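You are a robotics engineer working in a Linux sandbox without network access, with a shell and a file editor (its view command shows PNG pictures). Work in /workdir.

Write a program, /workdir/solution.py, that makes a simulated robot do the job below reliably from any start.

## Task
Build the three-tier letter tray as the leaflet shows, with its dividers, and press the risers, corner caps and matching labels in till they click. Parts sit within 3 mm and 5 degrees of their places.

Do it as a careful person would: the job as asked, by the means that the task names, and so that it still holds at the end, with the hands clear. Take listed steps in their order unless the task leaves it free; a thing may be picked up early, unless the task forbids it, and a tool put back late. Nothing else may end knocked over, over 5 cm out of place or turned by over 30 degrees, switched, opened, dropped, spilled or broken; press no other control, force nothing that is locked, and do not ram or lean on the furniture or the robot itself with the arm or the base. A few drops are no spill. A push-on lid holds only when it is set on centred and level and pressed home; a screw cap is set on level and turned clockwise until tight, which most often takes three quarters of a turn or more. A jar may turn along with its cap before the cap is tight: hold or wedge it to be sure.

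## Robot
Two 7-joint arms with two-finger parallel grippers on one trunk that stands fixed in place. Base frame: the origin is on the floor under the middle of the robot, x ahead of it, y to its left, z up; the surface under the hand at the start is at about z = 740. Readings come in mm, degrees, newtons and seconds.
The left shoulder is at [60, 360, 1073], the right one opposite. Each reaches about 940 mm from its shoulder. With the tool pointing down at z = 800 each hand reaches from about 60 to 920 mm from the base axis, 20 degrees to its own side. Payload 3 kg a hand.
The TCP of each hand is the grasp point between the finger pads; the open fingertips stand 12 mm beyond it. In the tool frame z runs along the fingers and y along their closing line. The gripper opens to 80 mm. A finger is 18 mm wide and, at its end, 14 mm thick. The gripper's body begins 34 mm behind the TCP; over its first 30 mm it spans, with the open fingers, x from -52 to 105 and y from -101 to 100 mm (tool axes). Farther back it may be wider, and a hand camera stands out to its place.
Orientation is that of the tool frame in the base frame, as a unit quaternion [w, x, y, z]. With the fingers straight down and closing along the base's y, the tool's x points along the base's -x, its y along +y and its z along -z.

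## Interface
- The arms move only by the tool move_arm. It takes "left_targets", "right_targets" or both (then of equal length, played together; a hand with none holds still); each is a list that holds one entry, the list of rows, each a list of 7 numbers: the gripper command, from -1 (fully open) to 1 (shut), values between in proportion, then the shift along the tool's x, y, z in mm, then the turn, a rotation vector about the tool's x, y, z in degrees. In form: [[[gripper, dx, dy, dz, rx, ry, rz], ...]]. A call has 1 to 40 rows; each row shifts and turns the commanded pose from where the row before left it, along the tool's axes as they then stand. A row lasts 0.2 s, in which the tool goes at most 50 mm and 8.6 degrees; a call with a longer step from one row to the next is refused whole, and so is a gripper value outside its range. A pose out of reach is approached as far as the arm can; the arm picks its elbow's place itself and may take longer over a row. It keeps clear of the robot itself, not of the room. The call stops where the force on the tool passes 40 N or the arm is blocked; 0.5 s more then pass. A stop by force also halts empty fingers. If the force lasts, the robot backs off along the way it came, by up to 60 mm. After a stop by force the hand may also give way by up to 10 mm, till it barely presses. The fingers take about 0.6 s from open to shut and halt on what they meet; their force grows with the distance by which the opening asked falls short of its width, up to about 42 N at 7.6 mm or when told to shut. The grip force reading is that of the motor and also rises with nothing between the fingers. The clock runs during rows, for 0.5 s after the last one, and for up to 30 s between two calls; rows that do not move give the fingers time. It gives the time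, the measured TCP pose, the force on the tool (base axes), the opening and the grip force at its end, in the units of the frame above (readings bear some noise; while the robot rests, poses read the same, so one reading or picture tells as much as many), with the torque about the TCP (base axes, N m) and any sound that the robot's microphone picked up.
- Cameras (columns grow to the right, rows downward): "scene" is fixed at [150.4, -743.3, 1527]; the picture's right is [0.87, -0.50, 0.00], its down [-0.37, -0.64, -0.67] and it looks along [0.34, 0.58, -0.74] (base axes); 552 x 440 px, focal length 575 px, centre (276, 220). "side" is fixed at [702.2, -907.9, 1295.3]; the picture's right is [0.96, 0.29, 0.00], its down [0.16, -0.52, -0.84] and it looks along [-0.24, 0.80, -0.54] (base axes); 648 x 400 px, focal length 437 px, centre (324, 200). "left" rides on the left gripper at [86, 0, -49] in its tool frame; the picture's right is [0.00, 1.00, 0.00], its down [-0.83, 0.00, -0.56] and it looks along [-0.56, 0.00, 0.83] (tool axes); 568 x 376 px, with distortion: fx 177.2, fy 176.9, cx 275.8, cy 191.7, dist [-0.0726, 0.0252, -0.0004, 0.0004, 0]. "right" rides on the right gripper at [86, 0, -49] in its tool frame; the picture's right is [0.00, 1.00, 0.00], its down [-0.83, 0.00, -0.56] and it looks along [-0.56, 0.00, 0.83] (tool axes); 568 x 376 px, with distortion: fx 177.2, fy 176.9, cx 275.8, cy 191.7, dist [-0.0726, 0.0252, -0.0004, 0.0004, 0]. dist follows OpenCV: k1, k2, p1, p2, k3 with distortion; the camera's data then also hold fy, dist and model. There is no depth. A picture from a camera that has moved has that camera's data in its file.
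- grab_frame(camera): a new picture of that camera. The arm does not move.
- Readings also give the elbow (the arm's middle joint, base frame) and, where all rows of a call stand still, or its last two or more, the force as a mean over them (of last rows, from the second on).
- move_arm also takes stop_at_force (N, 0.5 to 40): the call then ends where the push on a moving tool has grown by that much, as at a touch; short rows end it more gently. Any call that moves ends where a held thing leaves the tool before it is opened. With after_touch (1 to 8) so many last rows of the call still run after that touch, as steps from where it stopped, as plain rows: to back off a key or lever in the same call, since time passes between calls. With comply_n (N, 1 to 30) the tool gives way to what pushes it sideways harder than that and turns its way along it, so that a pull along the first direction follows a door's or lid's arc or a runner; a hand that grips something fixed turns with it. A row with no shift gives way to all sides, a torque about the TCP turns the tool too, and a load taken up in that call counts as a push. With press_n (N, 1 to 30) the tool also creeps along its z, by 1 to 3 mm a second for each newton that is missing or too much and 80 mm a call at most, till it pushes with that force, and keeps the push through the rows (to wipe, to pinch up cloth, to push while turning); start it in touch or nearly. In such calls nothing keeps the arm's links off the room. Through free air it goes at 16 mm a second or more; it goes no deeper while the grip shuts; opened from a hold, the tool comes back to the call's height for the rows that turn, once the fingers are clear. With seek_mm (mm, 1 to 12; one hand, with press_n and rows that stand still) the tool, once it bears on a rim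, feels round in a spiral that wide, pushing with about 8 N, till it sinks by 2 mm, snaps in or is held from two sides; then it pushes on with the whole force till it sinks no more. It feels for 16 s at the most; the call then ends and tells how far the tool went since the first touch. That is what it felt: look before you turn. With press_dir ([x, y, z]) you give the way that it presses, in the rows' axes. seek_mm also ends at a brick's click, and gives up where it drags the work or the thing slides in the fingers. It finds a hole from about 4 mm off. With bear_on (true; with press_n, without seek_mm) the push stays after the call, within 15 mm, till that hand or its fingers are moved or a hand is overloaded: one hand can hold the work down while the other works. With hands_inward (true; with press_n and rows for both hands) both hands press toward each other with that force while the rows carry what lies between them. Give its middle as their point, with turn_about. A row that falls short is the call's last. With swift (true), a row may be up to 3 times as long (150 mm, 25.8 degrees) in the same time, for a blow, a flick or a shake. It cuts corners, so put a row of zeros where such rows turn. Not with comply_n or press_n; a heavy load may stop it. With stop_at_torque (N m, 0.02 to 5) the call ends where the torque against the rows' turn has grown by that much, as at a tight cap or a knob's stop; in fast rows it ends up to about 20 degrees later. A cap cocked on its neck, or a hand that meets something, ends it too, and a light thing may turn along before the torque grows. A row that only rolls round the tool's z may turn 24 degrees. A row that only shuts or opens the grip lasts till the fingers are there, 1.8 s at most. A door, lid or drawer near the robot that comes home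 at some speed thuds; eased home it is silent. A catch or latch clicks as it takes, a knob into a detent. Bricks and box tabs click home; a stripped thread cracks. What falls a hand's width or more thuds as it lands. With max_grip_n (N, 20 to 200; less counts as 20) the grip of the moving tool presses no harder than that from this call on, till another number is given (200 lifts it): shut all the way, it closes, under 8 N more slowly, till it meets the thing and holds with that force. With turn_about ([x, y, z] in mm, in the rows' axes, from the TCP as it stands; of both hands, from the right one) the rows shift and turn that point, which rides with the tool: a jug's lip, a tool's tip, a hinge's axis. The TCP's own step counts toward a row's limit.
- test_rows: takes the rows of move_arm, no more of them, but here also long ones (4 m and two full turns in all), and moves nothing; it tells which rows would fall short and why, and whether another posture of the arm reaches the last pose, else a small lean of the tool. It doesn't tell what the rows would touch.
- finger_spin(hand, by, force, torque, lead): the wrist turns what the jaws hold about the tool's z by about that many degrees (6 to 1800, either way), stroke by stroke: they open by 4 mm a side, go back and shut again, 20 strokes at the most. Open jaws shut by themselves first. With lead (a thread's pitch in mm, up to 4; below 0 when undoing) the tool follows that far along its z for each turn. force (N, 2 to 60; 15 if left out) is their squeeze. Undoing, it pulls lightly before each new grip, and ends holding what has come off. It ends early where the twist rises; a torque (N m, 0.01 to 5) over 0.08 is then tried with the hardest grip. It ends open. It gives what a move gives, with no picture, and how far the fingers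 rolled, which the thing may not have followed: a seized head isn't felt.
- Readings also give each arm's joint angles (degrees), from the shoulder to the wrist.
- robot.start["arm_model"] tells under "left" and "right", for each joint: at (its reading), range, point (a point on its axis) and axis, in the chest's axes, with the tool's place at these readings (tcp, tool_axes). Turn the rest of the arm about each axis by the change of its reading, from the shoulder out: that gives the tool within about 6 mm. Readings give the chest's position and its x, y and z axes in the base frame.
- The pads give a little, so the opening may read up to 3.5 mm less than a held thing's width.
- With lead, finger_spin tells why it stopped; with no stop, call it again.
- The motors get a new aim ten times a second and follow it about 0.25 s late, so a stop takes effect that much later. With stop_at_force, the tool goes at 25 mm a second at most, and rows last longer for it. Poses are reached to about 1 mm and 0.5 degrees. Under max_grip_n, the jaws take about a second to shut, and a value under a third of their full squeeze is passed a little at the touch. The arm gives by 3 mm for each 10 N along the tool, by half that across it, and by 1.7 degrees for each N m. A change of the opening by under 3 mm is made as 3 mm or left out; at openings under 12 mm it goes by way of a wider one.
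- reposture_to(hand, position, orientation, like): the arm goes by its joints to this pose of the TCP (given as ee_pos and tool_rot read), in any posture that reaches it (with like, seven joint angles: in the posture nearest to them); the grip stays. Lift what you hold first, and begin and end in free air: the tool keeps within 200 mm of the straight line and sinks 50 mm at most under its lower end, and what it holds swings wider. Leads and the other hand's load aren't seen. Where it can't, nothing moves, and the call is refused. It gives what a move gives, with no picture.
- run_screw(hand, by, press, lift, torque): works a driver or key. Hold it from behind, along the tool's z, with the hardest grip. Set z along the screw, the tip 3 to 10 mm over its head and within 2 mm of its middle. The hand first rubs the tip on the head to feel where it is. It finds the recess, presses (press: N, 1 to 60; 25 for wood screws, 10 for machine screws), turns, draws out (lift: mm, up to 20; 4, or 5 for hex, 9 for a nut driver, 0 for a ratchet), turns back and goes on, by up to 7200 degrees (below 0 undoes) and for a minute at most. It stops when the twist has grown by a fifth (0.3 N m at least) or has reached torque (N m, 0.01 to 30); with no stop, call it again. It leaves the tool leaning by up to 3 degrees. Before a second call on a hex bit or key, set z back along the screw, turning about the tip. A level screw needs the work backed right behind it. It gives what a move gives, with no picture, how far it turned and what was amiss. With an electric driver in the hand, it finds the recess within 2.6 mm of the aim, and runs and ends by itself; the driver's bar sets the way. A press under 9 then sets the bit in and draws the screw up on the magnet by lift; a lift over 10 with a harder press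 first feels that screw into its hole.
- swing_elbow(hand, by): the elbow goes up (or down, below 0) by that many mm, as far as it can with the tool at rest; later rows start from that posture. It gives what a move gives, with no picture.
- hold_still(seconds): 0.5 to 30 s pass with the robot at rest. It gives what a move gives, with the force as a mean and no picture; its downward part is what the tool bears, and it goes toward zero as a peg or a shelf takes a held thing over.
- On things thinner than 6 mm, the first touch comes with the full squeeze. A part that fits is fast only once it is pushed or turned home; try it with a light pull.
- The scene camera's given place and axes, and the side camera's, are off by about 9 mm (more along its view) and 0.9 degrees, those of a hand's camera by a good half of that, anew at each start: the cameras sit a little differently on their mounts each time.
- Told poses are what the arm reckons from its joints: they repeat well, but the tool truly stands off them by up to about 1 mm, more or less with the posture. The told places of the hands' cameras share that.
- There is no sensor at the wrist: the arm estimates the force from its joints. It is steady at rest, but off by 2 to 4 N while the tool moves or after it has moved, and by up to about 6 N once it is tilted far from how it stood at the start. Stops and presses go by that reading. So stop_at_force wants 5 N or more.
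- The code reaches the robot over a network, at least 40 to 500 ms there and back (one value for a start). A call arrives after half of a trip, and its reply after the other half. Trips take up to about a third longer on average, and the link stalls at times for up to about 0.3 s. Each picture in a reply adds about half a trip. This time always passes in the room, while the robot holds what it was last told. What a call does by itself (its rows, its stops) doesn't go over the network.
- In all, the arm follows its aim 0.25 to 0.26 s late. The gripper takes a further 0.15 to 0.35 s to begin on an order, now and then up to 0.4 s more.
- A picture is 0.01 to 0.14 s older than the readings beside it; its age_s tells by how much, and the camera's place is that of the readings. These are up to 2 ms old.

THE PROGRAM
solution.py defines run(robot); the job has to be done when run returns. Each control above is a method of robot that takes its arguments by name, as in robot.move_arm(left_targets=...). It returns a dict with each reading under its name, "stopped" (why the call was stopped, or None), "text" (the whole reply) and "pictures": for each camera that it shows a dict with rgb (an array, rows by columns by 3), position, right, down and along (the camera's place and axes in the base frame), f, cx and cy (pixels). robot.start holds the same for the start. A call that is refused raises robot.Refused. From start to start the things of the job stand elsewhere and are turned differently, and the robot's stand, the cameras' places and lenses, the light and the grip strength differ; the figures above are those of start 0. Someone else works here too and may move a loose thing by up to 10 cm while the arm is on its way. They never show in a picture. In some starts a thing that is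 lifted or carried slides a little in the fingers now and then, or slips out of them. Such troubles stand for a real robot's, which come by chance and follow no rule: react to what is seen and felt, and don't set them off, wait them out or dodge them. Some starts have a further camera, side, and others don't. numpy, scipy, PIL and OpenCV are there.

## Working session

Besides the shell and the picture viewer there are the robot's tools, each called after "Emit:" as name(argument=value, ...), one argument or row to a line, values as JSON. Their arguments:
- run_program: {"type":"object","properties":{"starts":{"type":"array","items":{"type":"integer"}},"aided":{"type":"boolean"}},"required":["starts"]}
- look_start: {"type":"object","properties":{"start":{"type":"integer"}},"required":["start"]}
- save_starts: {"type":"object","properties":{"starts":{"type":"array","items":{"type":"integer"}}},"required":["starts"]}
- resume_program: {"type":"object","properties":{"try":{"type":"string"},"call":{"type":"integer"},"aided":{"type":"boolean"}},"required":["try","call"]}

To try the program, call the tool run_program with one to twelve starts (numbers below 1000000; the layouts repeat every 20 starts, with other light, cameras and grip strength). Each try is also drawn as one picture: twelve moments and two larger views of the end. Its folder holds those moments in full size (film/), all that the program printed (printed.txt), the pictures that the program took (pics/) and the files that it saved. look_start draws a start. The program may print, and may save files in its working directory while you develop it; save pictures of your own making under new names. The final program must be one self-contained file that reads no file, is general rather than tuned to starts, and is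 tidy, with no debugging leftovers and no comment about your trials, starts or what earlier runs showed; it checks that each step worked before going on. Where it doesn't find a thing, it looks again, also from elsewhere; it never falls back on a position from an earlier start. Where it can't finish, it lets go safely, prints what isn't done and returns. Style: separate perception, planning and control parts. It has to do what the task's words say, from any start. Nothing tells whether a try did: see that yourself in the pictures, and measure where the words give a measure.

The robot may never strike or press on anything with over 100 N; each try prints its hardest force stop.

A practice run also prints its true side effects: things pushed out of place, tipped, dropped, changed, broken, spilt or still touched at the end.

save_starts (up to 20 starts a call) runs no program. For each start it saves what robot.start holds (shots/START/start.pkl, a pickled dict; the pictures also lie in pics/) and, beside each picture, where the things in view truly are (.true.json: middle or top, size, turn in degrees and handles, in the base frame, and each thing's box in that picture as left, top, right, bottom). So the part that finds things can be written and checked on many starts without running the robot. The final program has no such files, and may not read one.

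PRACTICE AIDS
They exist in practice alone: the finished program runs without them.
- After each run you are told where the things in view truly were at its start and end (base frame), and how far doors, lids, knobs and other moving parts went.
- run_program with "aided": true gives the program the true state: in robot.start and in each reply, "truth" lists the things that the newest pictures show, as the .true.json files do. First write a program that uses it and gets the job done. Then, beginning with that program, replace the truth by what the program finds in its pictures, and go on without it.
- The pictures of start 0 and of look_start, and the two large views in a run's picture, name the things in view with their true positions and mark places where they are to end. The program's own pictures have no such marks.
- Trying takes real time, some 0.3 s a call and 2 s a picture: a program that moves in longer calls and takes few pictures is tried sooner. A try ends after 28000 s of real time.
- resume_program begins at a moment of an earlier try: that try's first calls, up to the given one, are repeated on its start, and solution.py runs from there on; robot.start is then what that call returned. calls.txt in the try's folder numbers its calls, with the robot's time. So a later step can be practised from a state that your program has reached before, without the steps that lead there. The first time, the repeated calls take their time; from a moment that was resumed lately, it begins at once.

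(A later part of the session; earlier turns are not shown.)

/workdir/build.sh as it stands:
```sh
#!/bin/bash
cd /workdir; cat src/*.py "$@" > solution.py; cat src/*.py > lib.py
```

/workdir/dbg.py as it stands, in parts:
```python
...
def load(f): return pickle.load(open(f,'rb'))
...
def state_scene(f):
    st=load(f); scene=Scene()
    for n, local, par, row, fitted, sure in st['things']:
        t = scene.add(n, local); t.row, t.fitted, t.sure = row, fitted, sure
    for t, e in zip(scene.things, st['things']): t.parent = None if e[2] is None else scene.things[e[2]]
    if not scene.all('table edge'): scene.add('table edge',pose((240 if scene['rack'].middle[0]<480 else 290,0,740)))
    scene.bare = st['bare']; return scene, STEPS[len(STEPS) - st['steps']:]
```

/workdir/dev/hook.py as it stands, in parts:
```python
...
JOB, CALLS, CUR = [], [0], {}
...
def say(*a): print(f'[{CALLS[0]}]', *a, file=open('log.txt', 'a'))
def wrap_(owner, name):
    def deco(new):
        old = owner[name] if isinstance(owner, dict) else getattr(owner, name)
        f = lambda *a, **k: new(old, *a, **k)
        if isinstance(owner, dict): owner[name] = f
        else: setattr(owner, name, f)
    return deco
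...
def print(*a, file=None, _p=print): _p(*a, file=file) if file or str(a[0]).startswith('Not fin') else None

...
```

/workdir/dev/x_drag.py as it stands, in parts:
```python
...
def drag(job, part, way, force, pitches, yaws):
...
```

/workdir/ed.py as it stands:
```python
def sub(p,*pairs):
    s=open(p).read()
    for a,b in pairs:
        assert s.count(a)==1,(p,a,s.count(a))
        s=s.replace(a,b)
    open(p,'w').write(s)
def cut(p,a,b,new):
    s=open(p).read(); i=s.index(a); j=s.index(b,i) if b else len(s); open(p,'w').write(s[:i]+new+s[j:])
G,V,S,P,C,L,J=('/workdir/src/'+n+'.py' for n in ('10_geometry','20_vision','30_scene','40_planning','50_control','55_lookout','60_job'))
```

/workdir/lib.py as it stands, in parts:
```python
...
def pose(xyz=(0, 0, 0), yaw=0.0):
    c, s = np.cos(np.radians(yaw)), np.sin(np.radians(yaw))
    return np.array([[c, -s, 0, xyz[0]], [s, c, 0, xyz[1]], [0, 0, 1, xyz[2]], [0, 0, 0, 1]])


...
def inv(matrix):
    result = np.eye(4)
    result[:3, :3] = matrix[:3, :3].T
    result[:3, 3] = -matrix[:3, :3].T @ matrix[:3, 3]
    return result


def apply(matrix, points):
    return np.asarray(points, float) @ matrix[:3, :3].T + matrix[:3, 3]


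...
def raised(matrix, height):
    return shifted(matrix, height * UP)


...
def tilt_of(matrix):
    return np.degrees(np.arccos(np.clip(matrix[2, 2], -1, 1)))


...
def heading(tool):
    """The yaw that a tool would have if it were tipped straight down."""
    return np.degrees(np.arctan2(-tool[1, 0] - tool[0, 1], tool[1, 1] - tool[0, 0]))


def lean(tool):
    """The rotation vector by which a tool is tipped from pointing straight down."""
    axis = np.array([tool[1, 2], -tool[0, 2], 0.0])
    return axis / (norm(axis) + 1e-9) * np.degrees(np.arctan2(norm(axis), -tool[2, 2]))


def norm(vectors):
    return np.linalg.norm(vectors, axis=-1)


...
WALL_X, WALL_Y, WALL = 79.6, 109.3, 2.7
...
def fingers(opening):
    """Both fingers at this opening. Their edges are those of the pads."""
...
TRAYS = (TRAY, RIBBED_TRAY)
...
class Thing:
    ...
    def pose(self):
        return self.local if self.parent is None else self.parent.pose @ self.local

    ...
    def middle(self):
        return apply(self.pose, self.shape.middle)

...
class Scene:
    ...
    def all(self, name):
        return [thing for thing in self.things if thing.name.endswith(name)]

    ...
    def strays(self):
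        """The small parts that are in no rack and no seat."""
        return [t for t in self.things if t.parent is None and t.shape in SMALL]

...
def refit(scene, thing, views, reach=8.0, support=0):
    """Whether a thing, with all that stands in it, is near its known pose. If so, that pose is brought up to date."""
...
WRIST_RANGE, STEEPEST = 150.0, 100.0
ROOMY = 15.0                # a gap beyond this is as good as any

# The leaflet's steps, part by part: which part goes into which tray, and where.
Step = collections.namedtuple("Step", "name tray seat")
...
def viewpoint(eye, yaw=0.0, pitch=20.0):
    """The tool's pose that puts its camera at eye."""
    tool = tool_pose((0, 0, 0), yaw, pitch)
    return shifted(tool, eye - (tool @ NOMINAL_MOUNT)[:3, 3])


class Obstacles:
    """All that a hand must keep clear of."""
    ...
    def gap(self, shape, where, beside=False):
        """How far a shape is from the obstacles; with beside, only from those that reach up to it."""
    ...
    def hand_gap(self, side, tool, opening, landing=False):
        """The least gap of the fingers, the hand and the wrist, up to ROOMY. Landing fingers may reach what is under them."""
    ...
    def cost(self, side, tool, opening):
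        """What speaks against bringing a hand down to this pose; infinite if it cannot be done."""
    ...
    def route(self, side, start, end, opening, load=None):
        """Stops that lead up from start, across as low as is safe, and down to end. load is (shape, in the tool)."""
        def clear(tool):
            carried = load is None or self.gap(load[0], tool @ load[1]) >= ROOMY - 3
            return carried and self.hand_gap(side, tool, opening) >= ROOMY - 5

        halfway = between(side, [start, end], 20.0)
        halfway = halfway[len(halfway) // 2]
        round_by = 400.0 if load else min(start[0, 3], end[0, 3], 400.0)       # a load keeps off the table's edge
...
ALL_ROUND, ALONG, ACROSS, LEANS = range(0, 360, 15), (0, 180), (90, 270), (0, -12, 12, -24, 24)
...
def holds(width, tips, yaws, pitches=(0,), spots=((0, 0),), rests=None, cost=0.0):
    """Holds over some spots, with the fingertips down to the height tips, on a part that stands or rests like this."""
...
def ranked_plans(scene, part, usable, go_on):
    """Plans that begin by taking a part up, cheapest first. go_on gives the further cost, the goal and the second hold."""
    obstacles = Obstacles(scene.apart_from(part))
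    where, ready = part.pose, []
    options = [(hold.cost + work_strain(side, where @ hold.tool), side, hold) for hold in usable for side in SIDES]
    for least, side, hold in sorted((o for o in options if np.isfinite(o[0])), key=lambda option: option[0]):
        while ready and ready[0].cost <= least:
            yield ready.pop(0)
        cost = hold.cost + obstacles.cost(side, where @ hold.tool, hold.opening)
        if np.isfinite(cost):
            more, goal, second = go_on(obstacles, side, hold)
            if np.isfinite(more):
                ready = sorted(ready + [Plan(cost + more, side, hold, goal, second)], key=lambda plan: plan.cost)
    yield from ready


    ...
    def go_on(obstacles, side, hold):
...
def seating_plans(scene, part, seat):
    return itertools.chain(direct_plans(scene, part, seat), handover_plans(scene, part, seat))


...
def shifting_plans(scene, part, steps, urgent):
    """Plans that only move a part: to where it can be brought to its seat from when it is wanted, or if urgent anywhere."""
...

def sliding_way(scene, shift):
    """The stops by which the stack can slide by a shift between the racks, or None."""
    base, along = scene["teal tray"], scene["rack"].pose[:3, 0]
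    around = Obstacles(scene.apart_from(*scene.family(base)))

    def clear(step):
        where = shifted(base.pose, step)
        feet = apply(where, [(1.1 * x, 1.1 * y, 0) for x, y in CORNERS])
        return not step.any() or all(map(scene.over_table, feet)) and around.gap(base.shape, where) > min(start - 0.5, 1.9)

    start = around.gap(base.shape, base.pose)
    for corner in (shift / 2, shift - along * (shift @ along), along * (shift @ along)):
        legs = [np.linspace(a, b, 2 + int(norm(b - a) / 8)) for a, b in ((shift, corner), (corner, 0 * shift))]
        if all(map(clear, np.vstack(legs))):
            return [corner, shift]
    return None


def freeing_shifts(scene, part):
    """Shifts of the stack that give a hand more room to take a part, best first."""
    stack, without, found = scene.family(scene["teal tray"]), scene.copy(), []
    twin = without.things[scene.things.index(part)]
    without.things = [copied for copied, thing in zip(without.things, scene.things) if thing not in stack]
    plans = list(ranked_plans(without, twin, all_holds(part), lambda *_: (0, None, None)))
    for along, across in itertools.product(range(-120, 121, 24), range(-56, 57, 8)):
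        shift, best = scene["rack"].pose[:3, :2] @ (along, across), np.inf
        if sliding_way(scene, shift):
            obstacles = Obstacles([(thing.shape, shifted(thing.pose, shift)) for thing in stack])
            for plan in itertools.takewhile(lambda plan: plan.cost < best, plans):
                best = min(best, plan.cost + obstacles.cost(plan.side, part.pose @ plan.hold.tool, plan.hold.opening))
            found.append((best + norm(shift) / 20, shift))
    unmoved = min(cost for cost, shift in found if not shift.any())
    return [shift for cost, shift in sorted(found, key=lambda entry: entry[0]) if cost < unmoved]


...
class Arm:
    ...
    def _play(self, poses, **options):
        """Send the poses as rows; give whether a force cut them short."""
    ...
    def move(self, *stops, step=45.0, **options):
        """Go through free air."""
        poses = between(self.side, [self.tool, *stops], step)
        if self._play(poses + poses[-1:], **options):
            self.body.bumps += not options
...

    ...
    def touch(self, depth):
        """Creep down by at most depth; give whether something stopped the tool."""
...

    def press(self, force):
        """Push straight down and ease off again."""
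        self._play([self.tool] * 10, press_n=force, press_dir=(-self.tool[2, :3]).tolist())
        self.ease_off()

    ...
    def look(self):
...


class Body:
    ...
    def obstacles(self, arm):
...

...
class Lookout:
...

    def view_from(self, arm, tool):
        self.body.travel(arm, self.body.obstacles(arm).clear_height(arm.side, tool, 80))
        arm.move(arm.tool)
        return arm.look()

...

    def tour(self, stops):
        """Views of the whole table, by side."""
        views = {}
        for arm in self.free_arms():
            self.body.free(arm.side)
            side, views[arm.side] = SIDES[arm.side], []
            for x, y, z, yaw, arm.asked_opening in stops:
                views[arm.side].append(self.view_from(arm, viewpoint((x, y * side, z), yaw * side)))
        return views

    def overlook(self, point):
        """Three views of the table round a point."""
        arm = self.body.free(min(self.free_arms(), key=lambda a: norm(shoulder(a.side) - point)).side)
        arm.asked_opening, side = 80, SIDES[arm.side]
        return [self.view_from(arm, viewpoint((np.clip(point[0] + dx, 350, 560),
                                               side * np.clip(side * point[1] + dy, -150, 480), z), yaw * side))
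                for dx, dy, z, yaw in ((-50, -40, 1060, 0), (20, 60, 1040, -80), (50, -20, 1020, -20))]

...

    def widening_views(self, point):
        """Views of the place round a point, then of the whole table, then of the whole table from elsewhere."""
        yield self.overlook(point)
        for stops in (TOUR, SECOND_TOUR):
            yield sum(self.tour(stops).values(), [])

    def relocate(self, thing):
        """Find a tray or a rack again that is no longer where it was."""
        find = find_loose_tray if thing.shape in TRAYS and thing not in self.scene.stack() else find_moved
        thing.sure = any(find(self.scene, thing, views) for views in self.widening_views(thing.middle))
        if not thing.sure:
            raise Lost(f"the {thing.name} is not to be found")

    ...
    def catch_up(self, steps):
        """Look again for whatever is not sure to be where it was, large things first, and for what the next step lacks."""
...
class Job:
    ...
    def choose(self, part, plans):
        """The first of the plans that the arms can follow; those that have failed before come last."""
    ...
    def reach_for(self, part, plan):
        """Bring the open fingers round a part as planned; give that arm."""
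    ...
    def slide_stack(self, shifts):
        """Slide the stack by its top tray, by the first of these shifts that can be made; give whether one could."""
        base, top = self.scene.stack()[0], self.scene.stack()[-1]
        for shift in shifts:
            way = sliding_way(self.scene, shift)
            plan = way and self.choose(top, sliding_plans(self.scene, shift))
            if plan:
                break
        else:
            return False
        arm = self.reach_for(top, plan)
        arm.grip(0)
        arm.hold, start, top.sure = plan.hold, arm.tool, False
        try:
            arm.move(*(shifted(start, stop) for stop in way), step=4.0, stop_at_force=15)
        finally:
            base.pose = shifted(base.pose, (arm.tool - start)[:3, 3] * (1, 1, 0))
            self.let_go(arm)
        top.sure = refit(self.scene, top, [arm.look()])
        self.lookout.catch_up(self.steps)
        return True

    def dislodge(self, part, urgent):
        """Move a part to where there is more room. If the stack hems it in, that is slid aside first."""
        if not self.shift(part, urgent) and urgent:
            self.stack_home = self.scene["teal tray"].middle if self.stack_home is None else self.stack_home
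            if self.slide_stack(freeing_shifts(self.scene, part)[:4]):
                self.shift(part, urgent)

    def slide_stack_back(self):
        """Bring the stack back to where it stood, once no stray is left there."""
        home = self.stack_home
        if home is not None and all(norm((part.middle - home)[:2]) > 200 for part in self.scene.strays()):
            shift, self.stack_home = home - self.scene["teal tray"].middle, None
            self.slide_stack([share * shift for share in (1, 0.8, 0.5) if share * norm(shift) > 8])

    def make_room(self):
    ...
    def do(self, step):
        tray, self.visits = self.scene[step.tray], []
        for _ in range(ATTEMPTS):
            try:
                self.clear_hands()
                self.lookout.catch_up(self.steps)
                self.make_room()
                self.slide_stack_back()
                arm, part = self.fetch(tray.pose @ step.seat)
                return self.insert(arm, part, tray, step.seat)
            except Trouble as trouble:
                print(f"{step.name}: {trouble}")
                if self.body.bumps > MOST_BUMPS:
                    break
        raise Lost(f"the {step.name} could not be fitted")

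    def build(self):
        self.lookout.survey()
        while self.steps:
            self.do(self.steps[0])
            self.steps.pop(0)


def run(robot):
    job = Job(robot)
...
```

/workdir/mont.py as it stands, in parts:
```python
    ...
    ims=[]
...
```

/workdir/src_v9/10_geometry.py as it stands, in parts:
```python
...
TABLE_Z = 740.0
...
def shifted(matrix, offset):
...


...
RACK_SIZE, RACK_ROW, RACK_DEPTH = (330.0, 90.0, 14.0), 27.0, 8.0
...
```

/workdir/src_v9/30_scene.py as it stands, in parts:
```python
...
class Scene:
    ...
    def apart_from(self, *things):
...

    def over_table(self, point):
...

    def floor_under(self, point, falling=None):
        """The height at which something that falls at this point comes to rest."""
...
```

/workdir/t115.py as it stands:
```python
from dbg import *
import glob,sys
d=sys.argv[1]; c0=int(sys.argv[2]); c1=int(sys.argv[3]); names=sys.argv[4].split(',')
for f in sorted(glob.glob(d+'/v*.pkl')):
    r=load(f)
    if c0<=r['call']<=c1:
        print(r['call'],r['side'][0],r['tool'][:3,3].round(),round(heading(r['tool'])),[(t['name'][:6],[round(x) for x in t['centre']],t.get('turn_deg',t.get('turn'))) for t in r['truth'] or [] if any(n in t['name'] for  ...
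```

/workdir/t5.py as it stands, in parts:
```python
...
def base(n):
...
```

```bash
cd /workdir && cat > e2.py <<'EOF'
from ed import *
sub(P,("""        if np.isfinite(cost):
            more, goal, second = go_on(obstacles, side, hold)
""","""        if np.isfinite(cost) and obstacles.gap(fingers(round(hold.width)), where @ hold.tool, beside=True) > 0:
            more, goal, second = go_on(obstacles, side, hold)
"""),
('''    """Plans that begin by taking a part up, cheapest first. go_on gives the further cost, the goal and the second hold."""
''','''    """Plans that begin by shutting the jaws on a part and on nothing else, cheapest first.

    go_on gives the further cost, the goal and the second hold.
    """
'''),
("""        def clear(tool):
            carried = load is None or self.gap(load[0], tool @ load[1]) >= ROOMY - 3
            return carried and self.hand_gap(side, tool, opening) >= ROOMY - 5

""","""        def clear(tool):
            carried = load is None or self.gap(load[0], raised(tool, -sag) @ load[1]) >= ROOMY - 3
            return carried and self.hand_gap(side, tool, opening) >= ROOMY - 5

        sag = load and SAG * norm(apply(start @ load[1], load[0].hull)[:, :2] - start[:2, 3]).max()
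"""),
("""ROOMY = 15.0                # a gap beyond this is as good as any
""","""ROOMY = 15.0                # a gap beyond this is as good as any
SAG = 0.45                  # a load that tips in the fingers may hang lower by this share of its overhang
"""))
sub(L,("""    def view_from(self, arm, tool):
""","""    def view_from(self, arm, tool):
"""),
("""    def tour(self, stops):
        \"\"\"Views of the whole table, by side.\"\"\"""","""    def tour(self, stops, rise=0):
        \"\"\"Views of the whole table, by side.\"\"\""""),
("viewpoint((x, y * side, z), yaw * side)","viewpoint((x, y * side, z + rise), yaw * side)"),
("def overlook(self, point):","def overlook(self, point, rise):"),
("-150, 480), z), yaw * side))","-150, 480), z + rise), yaw * side))"),
("def widening_views(self, point):","def widening_views(self, point, rise=0):"),
("yield self.overlook(point)","yield self.overlook(point, rise)"),
("yield sum(self.tour(stops).values(), [])","yield sum(self.tour(stops, rise).values(), [])"),
('''        """Find a tray or a rack again that is no longer where it was."""
        find = find_loose_tray if thing.shape in TRAYS and thing not in self.scene.stack() else find_moved
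        thing.sure = any(find(self.scene, thing, views) for views in self.widening_views(thing.middle))
''','''        """Find a tray or a rack again that is no longer where it was. The cameras go as much higher as the stack is."""
        stack = self.scene.stack()
        find = find_loose_tray if thing.shape in TRAYS and thing not in stack else find_moved
        rise = (thing in stack) * (stack[-1].pose - stack[0].pose)[2, 3]
        thing.sure = any(find(self.scene, thing, views) for views in self.widening_views(thing.middle, rise))
'''))
EOF
python3 e2.py && ./build.sh dev/hook.py; ls runs/037_start504/state* | xargs -n1 basename | xargs; cat > t117.py <<'EOF'
from dbg import *
import sys
scene,steps=state_scene(sys.argv[1])
for part in scene.strays():
    print(part.name,part.middle,tilt_of(part.pose), apply(inv(scene.stack()[-1].pose),part.middle))
    seat=scene[steps[0].tray].pose@steps[0].seat
    for nm,pl in (('seat',seating_plans(scene,part,seat)),('shift',shifting_plans(scene,part,steps,True))):
        for p in itertools.islice(pl,6):
            g=part.pose@p.hold.tool; print(nm,round(p.cost,1),p.side,round(heading(g)),lean(g).round(),round(p.hold.width,1),(g[:3,3]-part.middle).round(1))
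EOF
python3 t117.py runs/037_start504/state0569.pkl
```

```text
state0048.pkl state0073.pkl state0102.pkl state0129.pkl state0158.pkl state0186.pkl state0216.pkl state0242.pkl state0266.pkl state0291.pkl state0324.pkl state0353.pkl state0379.pkl state0420.pkl state0453.pkl state0579.pkl state0612.pkl state0642.pkl state0672.pkl state0702.pkl state0732.pkl state0762.pkl state0786.pkl state0816.pklTraceback (most recent call last):
  File "/workdir/t117.py", line 3, in <module>
    scene,steps=state_scene(sys.argv[1])
                ~~~~~~~~~~~^^^^^^^^^^^^^
  File "/workdir/dbg.py", line 30, in state_scene
    st=load(f); scene=Scene()
  File "/workdir/dbg.py", line 5, in load
    def load(f): return pickle.load(open(f,'rb'))
                                    ~~~~^^^^^^^^
FileNotFoundError: [Errno 2] No such file or directory: 'runs/037_start504/state0569.pkl'
```

```bash
cd /workdir && sed -n '60,200p' dev/hook.py | cut -c1-220; cat resume.sh; cat > t117.py <<'EOF'
from dbg import *
import sys
scene,steps=state_scene(sys.argv[1])
for part in scene.strays():
    print(part.name,part.middle,tilt_of(part.pose), apply(inv(scene.stack()[-1].pose),part.middle))
    seat=scene[steps[0].tray].pose@steps[0].seat
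    for nm,pl in (('seat',seating_plans(scene,part,seat)),('shift',shifting_plans(scene,part,steps,True))):
        for p in itertools.islice(pl,6):
            g=part.pose@p.hold.tool; print(nm,round(p.cost,1),p.side,round(heading(g)),lean(g).round(),round(p.hold.width,1),(g[:3,3]-part.middle).round(1))
EOF
python3 t117.py runs/037_start504/state0579.pkl
```

```text
@wrap_(Job, 'close_on')
def _(old, self, arm, part, hold):
    e = untwist(inv(part.pose @ hold.tool) @ arm.tool)[:3]
    CUR['e'] = e; return old(self, arm, part, hold)
@wrap_(Arm, 'grip')
def _(old, self, w): old(self, w); say('  closed', self.opening, CUR.get('e')) if w == 0 else 0
@wrap_(Job, 'set_down')
def _(old, self, arm, part, goal): say('SETDOWN', part.name, goal[:3, 3].round()); return old(self, arm, part, goal)
@wrap_(Job, 'insert')
def _(old, self, arm, part, tray, seat):
    CUR.update(part=part, tray=tray, seat=seat)
    try: r = old(self, arm, part, tray, seat); say('DONE', part.name); return r
    finally: CUR.pop('part')
def yawoff(arm): return round((difference(CUR['part'].pose, CUR['tray'].pose @ CUR['seat'])[5] + 90) % 180 - 90, 2) if 'part' in CUR else 0
def off(arm):
    return pose(yaw=heading(arm.tool))[:3, :3].T @ (CUR['part'].pose[:3, 3] - (CUR['tray'].pose @ CUR['seat'])[:3, 3]) if 'part' in CUR else arm.tool[:3, 3]
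@wrap_(Arm, 'touch')
def _(old, self, *a): b = off(self); q = CUR['rep'][self.side + '_ft_torque']; y = yawoff(self); r = old(self, *a); say('  touch', b, '->', off(self), 'lean', round(norm(lean(self.tool))), r, 'yaw', y, yawoff(self), 'T',
@wrap_(Arm, 'press')
def _(old, self, *a): old(self, *a); say('  press', a, self.clicked, off(self))
def save_state(job):
    T = job.scene.things
    st = dict(things=[(t.name, t.local, T.index(t.parent) if t.parent in T else None, t.row, t.fitted, t.sure) for t in T], bare=job.scene.bare, steps=len(job.steps),
              arms={s: (a.mount, 0, a.asked_opening) for s, a in job.body.arms.items()}, call=CALLS[0])
    pickle.dump(st, open(f'state{CALLS[0]:04d}.pkl', 'wb'))
def load_scene(scene, st):
    for n, local, par, row, fitted, sure in st['things']:
        t = scene.add(n, local); t.row, t.fitted, t.sure = row, fitted, sure
    for t, e in zip(scene.things, st['things']): t.parent = None if e[2] is None else scene.things[e[2]]
    scene.bare = st['bare']; return scene
def load_state(job, st):
    load_scene(job.scene, st); job.steps = STEPS[len(STEPS) - st['steps']:]
    for s, a in job.body.arms.items(): a.mount, _, a.asked_opening = st['arms'][s]
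    CALLS[0] = st['call']
@wrap_(Lookout, 'catch_up')
def _(old, self, step): save_state(JOB[0]); return old(self, step)
@wrap_(G, 'sits_level')
def _(old, scene, tray, view):
    fit = Fit([(tray.shape, SELF)], tray.pose, [view], (2, 2, 4, 3, 3, 1), COARSE, scene.apart_from(tray)); c = [(*k, 30) for k in CORNERS]
    say('  level', (apply(fit.pose, c) - apply(tray.pose, c))[:, 2], round(fit.score, 2)); return old(scene, tray, view)
@wrap_(G, 'find_loose_tray')
def _(old, scene, tray, views): r = old(scene, tray, views); say('  loose', tray.name, r, tray.middle, 'tilt', round(tilt_of(tray.pose)), 'yaw', round(yaw_of(tray.pose))); return r
@wrap_(Job, 'slide_stack')
def _(old, self, s): p = self.scene['teal tray'].middle; r = old(self, s); say('TROUBLE SLID', len(s), r, (self.scene['teal tray'].middle - p).round()[:2]); return r

@wrap_(G, 'stands_at')
def _(old, *a): r = old(*a); say('  stands_at', a[2][:3, 3].round(), r) if len(a) > 4 and (a[4] == 0.33 or r and len(a[3]) > 1) else 0; return r

def print(*a, file=None, _p=print): _p(*a, file=file) if file or str(a[0]).startswith('Not fin') else None

@wrap_(Job, 'press_ends')
def _(old, self, arm, divider):
    CUR['div'] = divider; r = old(self, arm, divider); CUR.pop('div'); say('ENDS', r); return r
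@wrap_(Arm, 'press')
def _(old, self, *a):
    old(self, *a)
    if 'div' in CUR: say('  endheight', round(self.tool[2, 3] - apply(CUR['div'].pose, (0, 0, DIVIDER_SIZE[2] + FINGER_TIP))[2], 1))
#!/bin/bash
# usage: resume.sh runs/NNN_startS CALL [extra files] : builds solution.py that continues from the saved state
cd /workdir; f=$1/state$(printf %04d $2).pkl; shift; shift
python - "$f" <<'PY' > /tmp/resume_part.py
import sys,base64
print("\nimport base64\n_STATE = pickle.loads(base64.b64decode('%s'))"%base64.b64encode(open(sys.argv[1],'rb').read()).decode())
print("_init3 = Job.__init__\ndef _init4(self, robot):\n    robot.start.setdefault('pictures', {})\n    for s in SIDES: robot.start['pictures'].setdefault(s, {'position': np.zeros(3)})\n    _init3(self, robot); load_state(self, _STATE)\nJob.__init__ = _init4\nLookout.survey = lambda self: None")
PY
./build.sh dev/hook.py /tmp/resume_part.py "$@"
cap [560.58  12.69 898.26] 0.011713945107116402 [70.04 56.87 12.26]
```

```bash
cd /workdir && cat > e3.py <<'EOF'
from ed import *
sub(P,('''def sliding_way(scene, shift):
''','''def dragging_plans(scene, part):
    """Plans that draw a stray out of a corner, to where it has most room, with the shut fingertips on its top."""
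    points = apply(part.pose, part.shape.wires)
    top = points[points[:, 2] > points[:, 2].max() - 2]
    x, y, z = min(top, key=lambda point: norm(point - top.mean(0)))
    usable = [hold._replace(opening=0) for yaw in ALL_ROUND for aside in itertools.product((0, -6, 6), (0, -10, 10))
              for hold in holds(0, z + 3, [0], (0, -24, 24), [aside], [inv(part.pose) @ pose((x, y, 0), yaw)], norm(aside) / 5)]
    around = Obstacles(scene.apart_from(part))

    def room(shift):
        gaps = [around.gap(part.shape, raised(shifted(part.pose, share * shift), 2), beside=True) for share in (0.2, 0.5, 1)]
        return sum(gaps) * (min(gaps) > 0) * scene.over_table(part.middle + 2 * shift)

    shift = max((pose(yaw=yaw)[:3, 0] * 35 for yaw in ALL_ROUND), key=room)
    goal = shifted(part.pose, shift)
    return ranked_plans(scene, part, usable if room(shift) else [],
                        lambda _, side, hold: (around.cost(side, goal @ hold.tool, 0), goal, None))


def sliding_way(scene, shift):
'''))
sub(C,('''    def press(self, force):
        """Push straight down and ease off again."""
        self._play([self.tool] * 10, press_n=force, press_dir=(-self.tool[2, :3]).tolist())
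''','''    def press(self, force, shift=np.zeros(3)):
        """Push straight down, if asked while moving along by a shift, and ease off again."""
        poses = [shifted(self.tool, share * shift) for share in np.linspace(0, 1, 10)]
        self._play(poses, press_n=force, press_dir=(-self.tool[2, :3]).tolist())
'''))
cut(J,"    def dislodge(self, part, urgent):","    def slide_stack_back(self):",'''    def drag(self, part):
        """Draw a stray that cannot be pinched out of its corner."""
        plan = self.choose(part, dragging_plans(self.scene, part))
        if plan:
            shift = (plan.goal - part.pose)[:3, 3]
            arm, part.sure = self.reach_for(part, plan), False
            arm.touch(10)
            arm.press(5, shift)
            arm.move(raised(arm.tool, 30), step=8.0)
            part.pose = shifted(part.pose, shift)
            self.lookout.catch_up(self.steps)

    def dislodge(self, part, urgent):
        """Move a part to where there is more room. If it is hemmed in, the stack is slid aside or the part drawn out."""
        if self.shift(part, urgent) or not urgent:
            return
        if self.scene.floor_under(part.middle) in (TABLE_Z, TABLE_Z + RACK_SIZE[2]):
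            self.stack_home = self.scene["teal tray"].middle if self.stack_home is None else self.stack_home
            if self.slide_stack(freeing_shifts(self.scene, part)[:4]):
                self.shift(part, urgent)
                return
        if part.parent is None:
            self.drag(part)

''')
EOF
python3 e3.py && ./build.sh dev/hook.py; sed -i "s/('shift',shifting_plans(scene,part,steps,True)))/('shift',shifting_plans(scene,part,steps,True)),('drag',dragging_plans(scene,part)))/; s/(g\[:3,3\]-part.middle).round(1))/(g[:3,3]-part.middle).round(1),(p.goal-part.pose)[:3,3].round())/" t117.py; time python3 t117.py runs/037_start504/state0579.pkl; grep -n "^def norm" -A3 src/10_geometry.py; grep -n "def floor_under" -A9 src/30_scene.py | head -3; grep -n "def rack_shape" -A12 src/10_geometry.py
```

```text
cap [560.58  12.69 898.26] 0.011713945107116402 [70.04 56.87 12.26]
drag 5.3 left -135 [-0.  0.  0.] 0 [-7.8 15.5 24.5] [ 0. 35.  0.]
drag 5.4 left -120 [-0.  0.  0.] 0 [-10.6  14.4  24.5] [ 0. 35.  0.]
drag 5.4 left -105 [-0.  0.  0.] 0 [-3.4 10.  24.5] [ 0. 35.  0.]
drag 5.5 left -150 [-0.  0.  0.] 0 [-4.8 15.8 24.5] [ 0. 35.  0.]
drag 5.9 left -45 [-0. -0.  0.] 0 [-2.2 15.5 24.5] [ 0. 35.  0.]
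drag 5.9 left 30 [ 0. -0.  0.] 0 [-4.8 15.8 24.5] [ 0. 35.  0.]
99:def norm(vectors):
100-    return np.linalg.norm(vectors, axis=-1)
101-
102-
61:    def floor_under(self, point, falling=None):
62-        """The height at which something that falls at this point comes to rest."""
63-        floors = [TABLE_Z]
310:def rack_shape():
311-    """The dark block that the small parts stand in; its origin is in the middle of its top."""
312-    x, y = RACK_SIZE[0] / 2, RACK_SIZE[1] / 2
313-    edges = outline((-x, x), (-y, y), 0, step=3) + outline((-x, x), (-y, y), -RACK_SIZE[2], True, step=3, weight=0.5)
314-    return Shape([[(-x, x), (-y, y), (-RACK_SIZE[2], 0)]], edges=edges)
315-
316-
317-def leaflet_shape():
318-    """The board on its stand, with z up the board from the middle of its lower edge and x into it."""
319-    y, top = LEAFLET_SIZE[0] / 2, LEAFLET_SIZE[1]
320-    edges = [Edges.line((0, -y, 1), (0, y, 1), 5, dark=(0, 0, -1))]
321-    edges += [Edges.line((0, s * y, 0), (0, s * y, top), 5, dark=(0, s, 0)) for s in (-1, 1)]
322-    return Shape([[(0, 40), (-y, y), (0, top)]], edges=edges)
real	0m5.710s
user	0m5.829s
sys	0m0.056s
```

```bash
cd /workdir && cat > e4.py <<'EOF'
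from ed import *
cut(J,"        if self.scene.floor_under(part.middle) in (TABLE_Z","    def slide_stack_back(self):",'''        self.stack_home = self.scene["teal tray"].middle if self.stack_home is None else self.stack_home
        if self.slide_stack(freeing_shifts(self.scene, part)[:4]):
            self.shift(part, urgent)
        elif part.parent is None:
            self.drag(part)

''')
sub(P,('''    """Shifts of the stack that give a hand more room to take a part, best first."""
''','''    """Shifts of the stack that give a hand more room to take a part, best first. What lies in the stack would go along."""
    if (np.abs(apply(inv(scene["teal tray"].pose), part.middle)[:2]) < (WALL_X, WALL_Y)).all():
        return []
'''))
EOF
python3 e4.py; cat >> dev/hook.py <<'EOF'
@wrap_(Job, 'drag')
def _(old, self, part): say('TROUBLE DRAG', part.name, part.middle.round()); return old(self, part)
EOF
./resume.sh runs/037_start504 579; grep -n "^579\|^580" runs/037_start504/calls.txt
```

```text
579:579 1123.0 s reposture_to
580:580 1128.3 s move_arm
```

Emit:
resume_program(
  try="runs/037_start504",
  call=579,
  aided=true,
)

```text
start 504: the program ran to its end; ended at 2174 s after 531 calls; force stops 0; side effects: none; picture: runs/038_start504/film.png
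truly, at the start (base frame, mm): teal letter tray middle [490.0, 70.0, 756.0], turned -90.0 degrees; orange letter tray middle [493.0, 456.0, 755.0], turned -92.0 degrees; cream letter tray middle [458.0, -336.0, 755.0], turned -7.0 degrees; tray divider middle [534.0, 260.0, 765.0], turned 1.0 degrees; tray divider middle [528.0, -137.0, 765.0], turned 0.0 degrees; aluminium riser middle [332.0, 202.0, 777.0], turned -89.0 degrees; aluminium riser middle [325.0, -83.0, 777.0], turned -90.0 degrees; aluminium riser middle [382.0, 203.0, 777.0], turned -89.0 degrees; aluminium riser middle [375.0, -83.0, 777.0], turned -90.0 degrees; teal label tab middle [328.0, 256.0, 760.0], turned 1.0 degrees; aluminium riser middle [432.0, 204.0, 777.0], turned -89.0 degrees; aluminium riser middle [425.0, -83.0, 777.0], turned -90.0 degrees; aluminium riser middle [482.0, 205.0, 777.0], turned -89.0 degrees; aluminium riser middle [475.0, -83.0, 777.0], turned -90.0 degrees; orange label tab middle [322.0, -137.0, 760.0], turned 0.0 degrees; corner cap middle [524.0, 325.0, 749.0], turned -96.0 degrees
truly, at the end (base frame, mm): teal letter tray middle [494.0, 70.0, 756.0], turned -85.0 degrees; orange letter tray middle [494.0, 70.0, 829.0], turned -85.0 degrees; cream letter tray middle [494.0, 71.0, 901.0], turned -85.0 degrees; tray divider middle [539.0, 75.0, 909.0], turned 95.0 degrees; tray divider middle [470.0, 69.0, 909.0], turned 95.0 degrees; aluminium riser middle [590.0, 166.0, 795.0], turned -100.0 degrees; aluminium riser middle [590.0, 167.0, 867.0], turned 110.0 degrees; aluminium riser middle [604.0, -9.0, 795.0], turned -85.0 degrees; aluminium riser middle [605.0, -9.0, 867.0], turned 49.0 degrees; teal label tab middle [384.0, 61.0, 762.0], turned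 -85.0 degrees; aluminium riser middle [394.0, 150.0, 795.0], turned -56.0 degrees; aluminium riser middle [395.0, 150.0, 867.0], turned -85.0 degrees; aluminium riser middle [409.0, -25.0, 795.0], turned -100.0 degrees; aluminium riser middle [409.0, -25.0, 867.0], turned -175.0 degrees; orange label tab middle [385.0, 61.0, 834.0], turned 95.0 degrees; corner cap middle [590.0, 167.0, 918.0], turned -99.0 degrees
```

```bash
cd /workdir && python3 lg.py -q runs/038_start504 | cut -c1-260; grep -v refit runs/038_start504/log.txt | head -30 | cut -c1-150;  python3 t115.py runs/038_start504 580 700 "cap" | cut -c1-100 | awk '{k=$0; sub(/.*corner/,"",k); if(k!=p) print; p=k}'
```

```text
== runs/038_start504
[588]   likely [[560.0, 16.0, 905.0]]
[596]   cap 0.7 [559.27  13.85 896.04] tilt 0 yaw 0
[598] TROUBLE SLID 0 False [0. 0.]
[598] TROUBLE DRAG cap [559.  14. 898.]
[601]   cap 1.03 [558.94  13.62 896.04] tilt 0 yaw 0
[607]   touch [555.5  24.8 925.9] -> [555.3  24.7 923.6] lean 24 True yaw 0 0 T [ 0.01  0.06 -0.05]
[609]   press (5, array([ 9.06, 33.81,  0.  ])) False [564.7  58.8 912.3]
[619]   likely [[565.0, 25.0, 905.0]]
[627]   cap 0.83 [564.42  19.22 895.2 ] tilt 50 yaw 101
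[630] PICK cap [564.  19. 895.] left hd -79 lean 14 w 16.7 cost 8.6  cpu 21
[632]   cap 0.84 [564.26  19.64 895.15] tilt 50 yaw 114
[637]   closed 19.3 [-0.3  -0.09 -1.02]
[638] TROUBLE the fingers missed the cap
[649]   likely [[560.0, 22.0, 905.0]]
[657]   cap 0.85 [561.84  17.44 895.28] tilt 50 yaw 102
[660] PICK cap [562.  17. 895.] right hd 102 lean 14 w 16.7 cost 13.6  cpu 34
[662]   cap 0.29 [567.45  17.92 895.29] tilt 50 yaw 162
[662] TROUBLE the cap is not where it was
[673]   likely [[560.0, 22.0, 905.0]]
[681]   cap 0.76 [562.01  17.33 895.27] tilt 50 yaw 108
[684] PICK cap [562.  17. 895.] left hd -72 lean 14 w 16.7 cost 14.7  cpu 46
[686]   cap 0.9 [562.59  18.18 895.23] tilt 50 yaw 122
[691]   closed 9.9 [ 0.22  0.04 -0.14]
[692] TROUBLE the fingers missed the cap
[703]   likely [[563.0, 7.0, 905.0]]
[711]   cap 0.78 [559.82   8.32 897.37] tilt 90 yaw 30
[713] TROUBLE SLID 0 False [0. 0.]
[713] TROUBLE DRAG cap [562.   9. 897.]
[716]   cap 1.03 [559.05   8.31 897.36] tilt 90 yaw 32
[722]   touch [568.   17.4 921.4] -> [567.9  16.5 920. ] lean 0 True yaw 0 0 T [ 0.03 -0.04  0.01]
582 l [577. -26. 986.] 0 [('corner', [560, 15, 900], None)]
613 l [582.   7. 986.] 0 [('corner', [563, 23, 898], None)]
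643 l [576. -19. 985.] 0 [('corner', [560, 21, 898], None)]
697 l [576. -21. 986.] 0 [('corner', [561, 11, 899], None)]Traceback (most recent call last):
  File "/workdir/lg.py", line 18, in <module>
    m=re.match(r'press \((\d+),\) (\w+) \[(.*?)\]',r); line+=' p%s%.1f'%('*' if m[2]=='True' else ':',float(m[3].split()[2]))
                                                                                ~^^^
TypeError: 'NoneType' object is not subscriptable
```

```bash
cd /workdir && sed -i "s/m=re.match(r'press \\\\((\\\\d+),\\\\) (\\\\w+)/m=re.match(r'press \\\\((\\\\d+),.*?\\\\) (True|False)/" lg.py; python3 lg.py -q runs/038_start504 | cut -c1-260; grep -v refit runs/038_start504/log.txt | sed -n 30,75p | cut -c1-150
```

```text
== runs/038_start504
 !![598]SLID_0_False_[0._0.] !![598]DRAG_cap_[559._14._898.] t923.6 p:912.3
[630] cap l l14 w17  !![638]the_fingers_missed_the_cap
[660] cap r l14 w17  !![662]is_not_where_it_was
[684] cap l l14 w17  !![692]the_fingers_missed_the_cap !![713]SLID_0_False_[0._0.] !![713]DRAG_cap_[562._9._897.] t920.0 p:918.4
[746] cap r l0 w6 HAND t1.3 p*-0.0 OK !![783]SLID_0_False_[0._0.]
[838] cap r l12 w17  t1.0 p*-0.1 OK !![876]SLID_4_True_[_-1._-27.]
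[879] cap l l12 w17  SETDOWN !![888]the_part_slipped_out_of_the_fingers !![921]SLID_3_True_[_2._25.]
[925] cap l l0 w6 HAND t1.2 p*-0.1 OK
[968] divider r l0 w2  t0.5 p:0.5 t0.0 p:0.0 t0.0 p:0.0 OK !![1014]SLID_4_True_[_-0._-15.]
[1017] divider l l0 w2  SETDOWN t777.6 F0.65@540,428,742 !![1039]no_plan !![1053]SLID_2_True_[-1._12.]
[1057] divider l l0 w37 HAND t752.2 t-0.0 p:-0.0 t0.0 p:0.0 t0.0 p:0.0 OK
[722]   touch [568.   17.4 921.4] -> [567.9  16.5 920. ] lean 0 True yaw 0 0 T [ 0.03 -0.04  0.01]
[724]   press (5, array([ 9.06, 33.81,  0.  ])) False [576.3  50.2 918.4]
[734]   likely [[577.0, 27.0, 905.0]]
[742]   cap 0.75 [577.72  25.72 900.04] tilt 180 yaw 0
[746] PICK cap [578.  26. 900.] right hd 90 lean 0 w 6.3 cost 7.6 HANDOVER cpu 67
[748]   cap 1.0 [577.88  28.16 900.06] tilt 180 yaw 0
[754]   closed 6.6 [-0.03  0.38 -0.54]
[757]   held cap [-0.6  -0.01 -0.79  0.   -0.18  0.  ] 0.95 70 0.95 True
[760]   inhand cap [-1.23 -1.6  -0.73  0.05  0.01  0.59] 0.93 47
[764]   closed 16.6 [-0.07  0.31  0.4 ]
[770]   held cap [-0.12  0.12 -0.18 -0.    0.11 -0.  ] 0.81 58 0.81 True
[776]   touch [ 0.19 -0.    9.67] -> [-0.56  0.27  1.27] lean 0 True yaw -74.91 -74.91 T [-0.13 -0.03 -0.03]
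[777]   # ['heard: snap']
[778]   press (12,) True [-0.88  0.03 -0.03]
[781] DONE cap
[783] TROUBLE SLID 0 False [0. 0.]
[784] PICK cap [524. -84. 754.] right hd 90 lean 12 w 16.7 cost 3.6  cpu 74
[791]   closed 16.8 [-0.42  0.23 -0.38]
[794]   held cap [-0.03 -0.03 -0.13 -0.    0.27  0.  ] 0.89 72 0.89 True
[801]   touch [-0.01 -0.09  8.23] -> [-0.29 -0.14  0.93] lean 12 True yaw 29.91 29.91 T [-0.04 -0.11 -0.08]
[802]   # ['heard: snap']
[803]   press (12,) True [ 0.07  0.05 -0.37]
[806] DONE cap
[809] PICK cream label [407. 257. 746.] left hd -89 lean 0 w 47.0 cost 17.7  cpu 78
[816]   closed 47.2 [-0.1   0.08 -1.4 ]
[819]   held cream label [ 0.09  0.04  0.14 -0.   -0.05  0.  ] 0.92 201 0.92 True
[830]   touch [ 0.58 -0.35  9.76] -> [ 0.3  -0.13  1.26] lean 1 True yaw 0.01 0.01 T [-0.11 -0.04 -0.07]
[831]   # ['heard: snap']
[832]   press (18,) True [-0.57  0.14 -0.14]
[835] DONE cream label
[838] PICK cap [575. -83. 754.] right hd 90 lean 12 w 16.7 cost 4.5  cpu 85
[845]   closed 16.8 [ 0.3  -0.29 -0.33]
[848]   held cap [-0.1  -0.03 -0.2   0.    0.2  -0.  ] 0.80 65 0.80 True
[857]   touch [0.05 0.15 9.41] -> [0.15 0.41 1.01] lean 12 True yaw 60.09 60.09 T [ 0.04 -0.22 -0.03]
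[858]   # ['heard: snap']
[859]   press (12,) True [ 0.74  0.39 -0.08]
[862] DONE cap
[872]   closed 2.9 [ 0.3  -0.29 -0.33]
[876] TROUBLE SLID 4 True [ -1. -27.]
[879] PICK cap [582. 206. 754.] left hd -134 lean 12 w 16.7 cost 3.2  cpu 99
[886]   closed 16.8 [-0.45  0.13 -1.09]
[887] SETDOWN cap [540. 410. 748.]
[888]   # ['stopped in row 7 (left hand): the held thing left the tool; the commanded pose is now the measured one']
[888] TROUBLE the part slipped out of the fingers
[899]   likely [[566.0, 354.0, 759.0]]
[907]   cap 0.72 [566.41 353.86 751.18] tilt 180 yaw 0
```

```bash
cd /workdir && cat > e5.py <<'EOF'
from ed import *
sub(J,("""        top.sure = refit(self.scene, top, [arm.look()])
        self.lookout.catch_up(self.steps)
        return True
""","""        top.sure = refit(self.scene, top, [arm.look()])
        return True
"""),
("""        if self.slide_stack(freeing_shifts(self.scene, part)[:4]):
            self.shift(part, urgent)
        elif part.parent is None:
            self.drag(part)
""","""        slid = self.slide_stack(freeing_shifts(self.scene, part)[:4])
        if slid and part.parent is None:
            self.lookout.catch_up(self.steps)
            self.shift(part, urgent)
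        elif part.parent is None:
            self.drag(part)
"""),
("""                self.slide_stack_back()
                arm, part""","""                arm, part"""),
("""            self.steps.pop(0)
""","""            self.steps.pop(0)
            with contextlib.suppress(Trouble):
                self.slide_stack_back()
"""),
("""            self.slide_stack([share * shift for share in (1, 0.8, 0.5) if share * norm(shift) > 8])
""","""            if norm(shift) > 15:
                self.slide_stack([share * shift for share in (1, 0.8, 0.5)])
"""))
EOF
python3 e5.py; cat > dev/shove.py <<'EOF'

_do9 = Job.do
def _do10(self, step):
    if not CUR.get('shoved'):
        CUR['shoved'] = 1; base = self.scene['teal tray']; p = base.pose
        self.slide_stack([np.array(s, float) for s in ((-95, 0, 0), (90, 0, 0), (-70, 0, 0))]); base.pose = p
    return _do9(self, step)
Job.do = _do10
EOF
ls runs/037_start497/state* | tail -3; ./resume.sh runs/037_start497 583 dev/shove.py
```

```text
runs/037_start497/state0524.pkl
runs/037_start497/state0554.pkl
runs/037_start497/state0583.pkl
```

Emit:
resume_program(
  try="runs/037_start497",
  call=583,
  aided=true,
)

```text
start 497: the program ran to its end; ended at 1201 s after 118 calls; force stops 0; side effects: none; picture: runs/039_start497/film.png
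truly, at the start (base frame, mm): teal letter tray middle [480.0, 22.0, 756.0], turned 101.0 degrees; orange letter tray middle [458.0, 447.0, 755.0], turned 152.0 degrees; cream letter tray middle [478.0, -451.0, 755.0], turned 97.0 degrees; tray divider middle [528.0, 227.0, 765.0], turned 0.0 degrees; tray divider middle [528.0, -187.0, 765.0], turned 0.0 degrees; aluminium riser middle [325.0, 173.0, 777.0], turned -90.0 degrees; aluminium riser middle [325.0, -133.0, 777.0], turned -90.0 degrees; aluminium riser middle [375.0, 173.0, 777.0], turned -90.0 degrees; aluminium riser middle [375.0, -133.0, 777.0], turned -90.0 degrees; teal label tab middle [322.0, 227.0, 760.0], turned 0.0 degrees; aluminium riser middle [425.0, 173.0, 777.0], turned -90.0 degrees; aluminium riser middle [425.0, -133.0, 777.0], turned -90.0 degrees; aluminium riser middle [475.0, 173.0, 777.0], turned -90.0 degrees; aluminium riser middle [475.0, -133.0, 777.0], turned -90.0 degrees; orange label tab middle [322.0, -187.0, 760.0], turned 0.0 degrees; corner cap middle [525.0, 173.0, 756.0], turned -90.0 degrees
truly, at the end (base frame, mm): teal letter tray middle [390.0, 23.0, 756.0], turned 100.0 degrees; orange letter tray middle [389.0, 23.0, 829.0], turned 100.0 degrees; cream letter tray middle [389.0, 23.0, 901.0], turned 100.0 degrees; tray divider middle [413.0, 27.0, 909.0], turned -80.0 degrees; tray divider middle [345.0, 15.0, 909.0], turned 100.0 degrees; aluminium riser middle [304.0, -82.0, 795.0], turned -111.0 degrees; aluminium riser middle [303.0, -82.0, 867.0], turned 56.0 degrees; aluminium riser middle [496.0, -48.0, 867.0], turned 146.0 degrees; aluminium riser middle [273.0, 91.0, 795.0], turned -66.0 degrees; teal label tab middle [499.0, 42.0, 762.0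], turned -80.0 degrees; aluminium riser middle [465.0, 126.0, 867.0], turned -20.0 degrees; aluminium riser middle [497.0, -48.0, 795.0], turned 130.0 degrees; aluminium riser middle [466.0, 126.0, 795.0], turned -141.0 degrees; aluminium riser middle [272.0, 91.0, 867.0], turned -125.0 degrees; orange label tab middle [498.0, 42.0, 834.0], turned 100.0 degrees; corner cap middle [496.0, -48.0, 918.0], turned -20.0 degrees
```

```bash
cd /workdir && cat runs/039_start497/log.txt | cut -c1-150 | head -50
```

```text
[586]   refit cream tray [ 1.2  -0.26  0.    0.    0.    0.07] 0.70 583
[591]   closed 3.0 None
[595]   refit cream tray [ 1.05 -0.96  0.    0.    0.    0.9 ] 0.64 405
[595] TROUBLE SLID 3 True [-91.  -2.]
[598] PICK divider [529. 228. 746.] left hd 0 lean 0 w 2.3 cost 2.7  cpu 2
[600]   refit rack [-0.58 -0.4   0.    0.    0.   -0.01] 0.97 637
[607]   closed 2.2 [ 0.16  0.05 -1.3 ]
[610]   held divider [-0.59 -0.1   0.26  0.21 -0.62 -0.2 ] 0.71 239 0.71 True
[610]   refit cream tray [0. 0. 0. 0. 0. 0.] 0.18 158
[620]   refit cream tray [-0.43 -1.53  0.    0.    0.   -0.77] 0.81 1295
[624]   held divider [ 0.14  0.09 -0.54 -0.23 -0.11  0.2 ] 0.83 276 0.83 True
[624]   refit cream tray [0.8  0.73 0.   0.   0.   0.09] 0.88 746
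[635]   touch [-0.73 -0.2  26.59] -> [-0.83 -0.18 24.99] lean 1 True yaw 0.04 0.04 T [-0.01  0.07 -0.03]
[638]   held divider [ 0.21 -0.06 -0.43 -0.05  0.    0.08] 0.83 279 0.83 True
[638]   refit cream tray [ 0.14 -0.    0.    0.    0.    0.07] 0.85 739
[649]   touch [-0.5  -0.62 27.88] -> [0.1  0.15 1.28] lean 0 True yaw -0.21 -0.21 T [-0.12 -0.11  0.12]
[651]   press (8,) False [0.56 0.17 0.99]
[654]   refit cream tray [-0.28  0.13  0.    0.    0.   -0.05] 0.78 995
[654]   stands_at [413.  28. 890.] True
[655]   closed 0.0 [ 0.16  0.05 -1.3 ]
[657]   touch [-0. -0.  0.] -> [-0. -0.  0.] lean 0 True yaw 0.0 0.0 T [ 0.15  0.04 -0.12]
[659]   press (10,) False [-0. -0.  0.]
[659]   endheight 1.1
[661]   touch [-0. -0.  0.] -> [-0. -0.  0.] lean 0 True yaw 0.0 0.0 T [0.02 0.   0.02]
[663]   press (10,) False [-0. -0.  0.]
[663]   endheight 1.0
[664] ENDS True
[664] DONE divider
[667] PICK divider [ 528. -187.  746.] right hd 0 lean 0 w 2.3 cost 0.0  cpu 7
[669]   refit rack [0.17 0.58 0.   0.   0.   0.01] 0.90 586
[675]   closed 2.2 [ 0.05 -0.39 -0.2 ]
[678]   held divider [-0.03  0.01  1.02 -0.17 -0.05  0.1 ] 0.88 330 0.88 True
[678]   refit cream tray [-0.37 -1.1   0.    0.    0.   -0.18] 0.77 907
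[684]   touch [-0.11  0.17 27.38] -> [ 0.25 -0.61 -0.62] lean 0 True yaw 0.25 0.25 T [0.06 0.13 0.13]
[686]   press (8,) False [ 0.41 -0.85 -0.62]
[689]   refit cream tray [ 0.75 -0.1   0.    0.    0.    0.1 ] 0.72 1192
[689]   stands_at [345.  14. 890.] True
[690]   closed 0.0 [ 0.05 -0.39 -0.2 ]
[692]   touch [-0. -0.  0.] -> [-0. -0.  0.] lean 0 True yaw 0.0 0.0 T [ 0.11 -0.56 -0.12]
[694]   press (10,) False [-0. -0.  0.]
[694]   endheight 0.4
[696]   touch [-0. -0.  0.] -> [-0. -0.  0.] lean 0 True yaw 0.0 0.0 T [-0.06  0.21 -0.14]
[698]   press (10,) False [-0. -0.  0.]
[698]   endheight 0.4
[699] ENDS True
[699] DONE divider
```

```bash
cd /workdir && ./build.sh dev/hook.py
```

```text
(no output)
```

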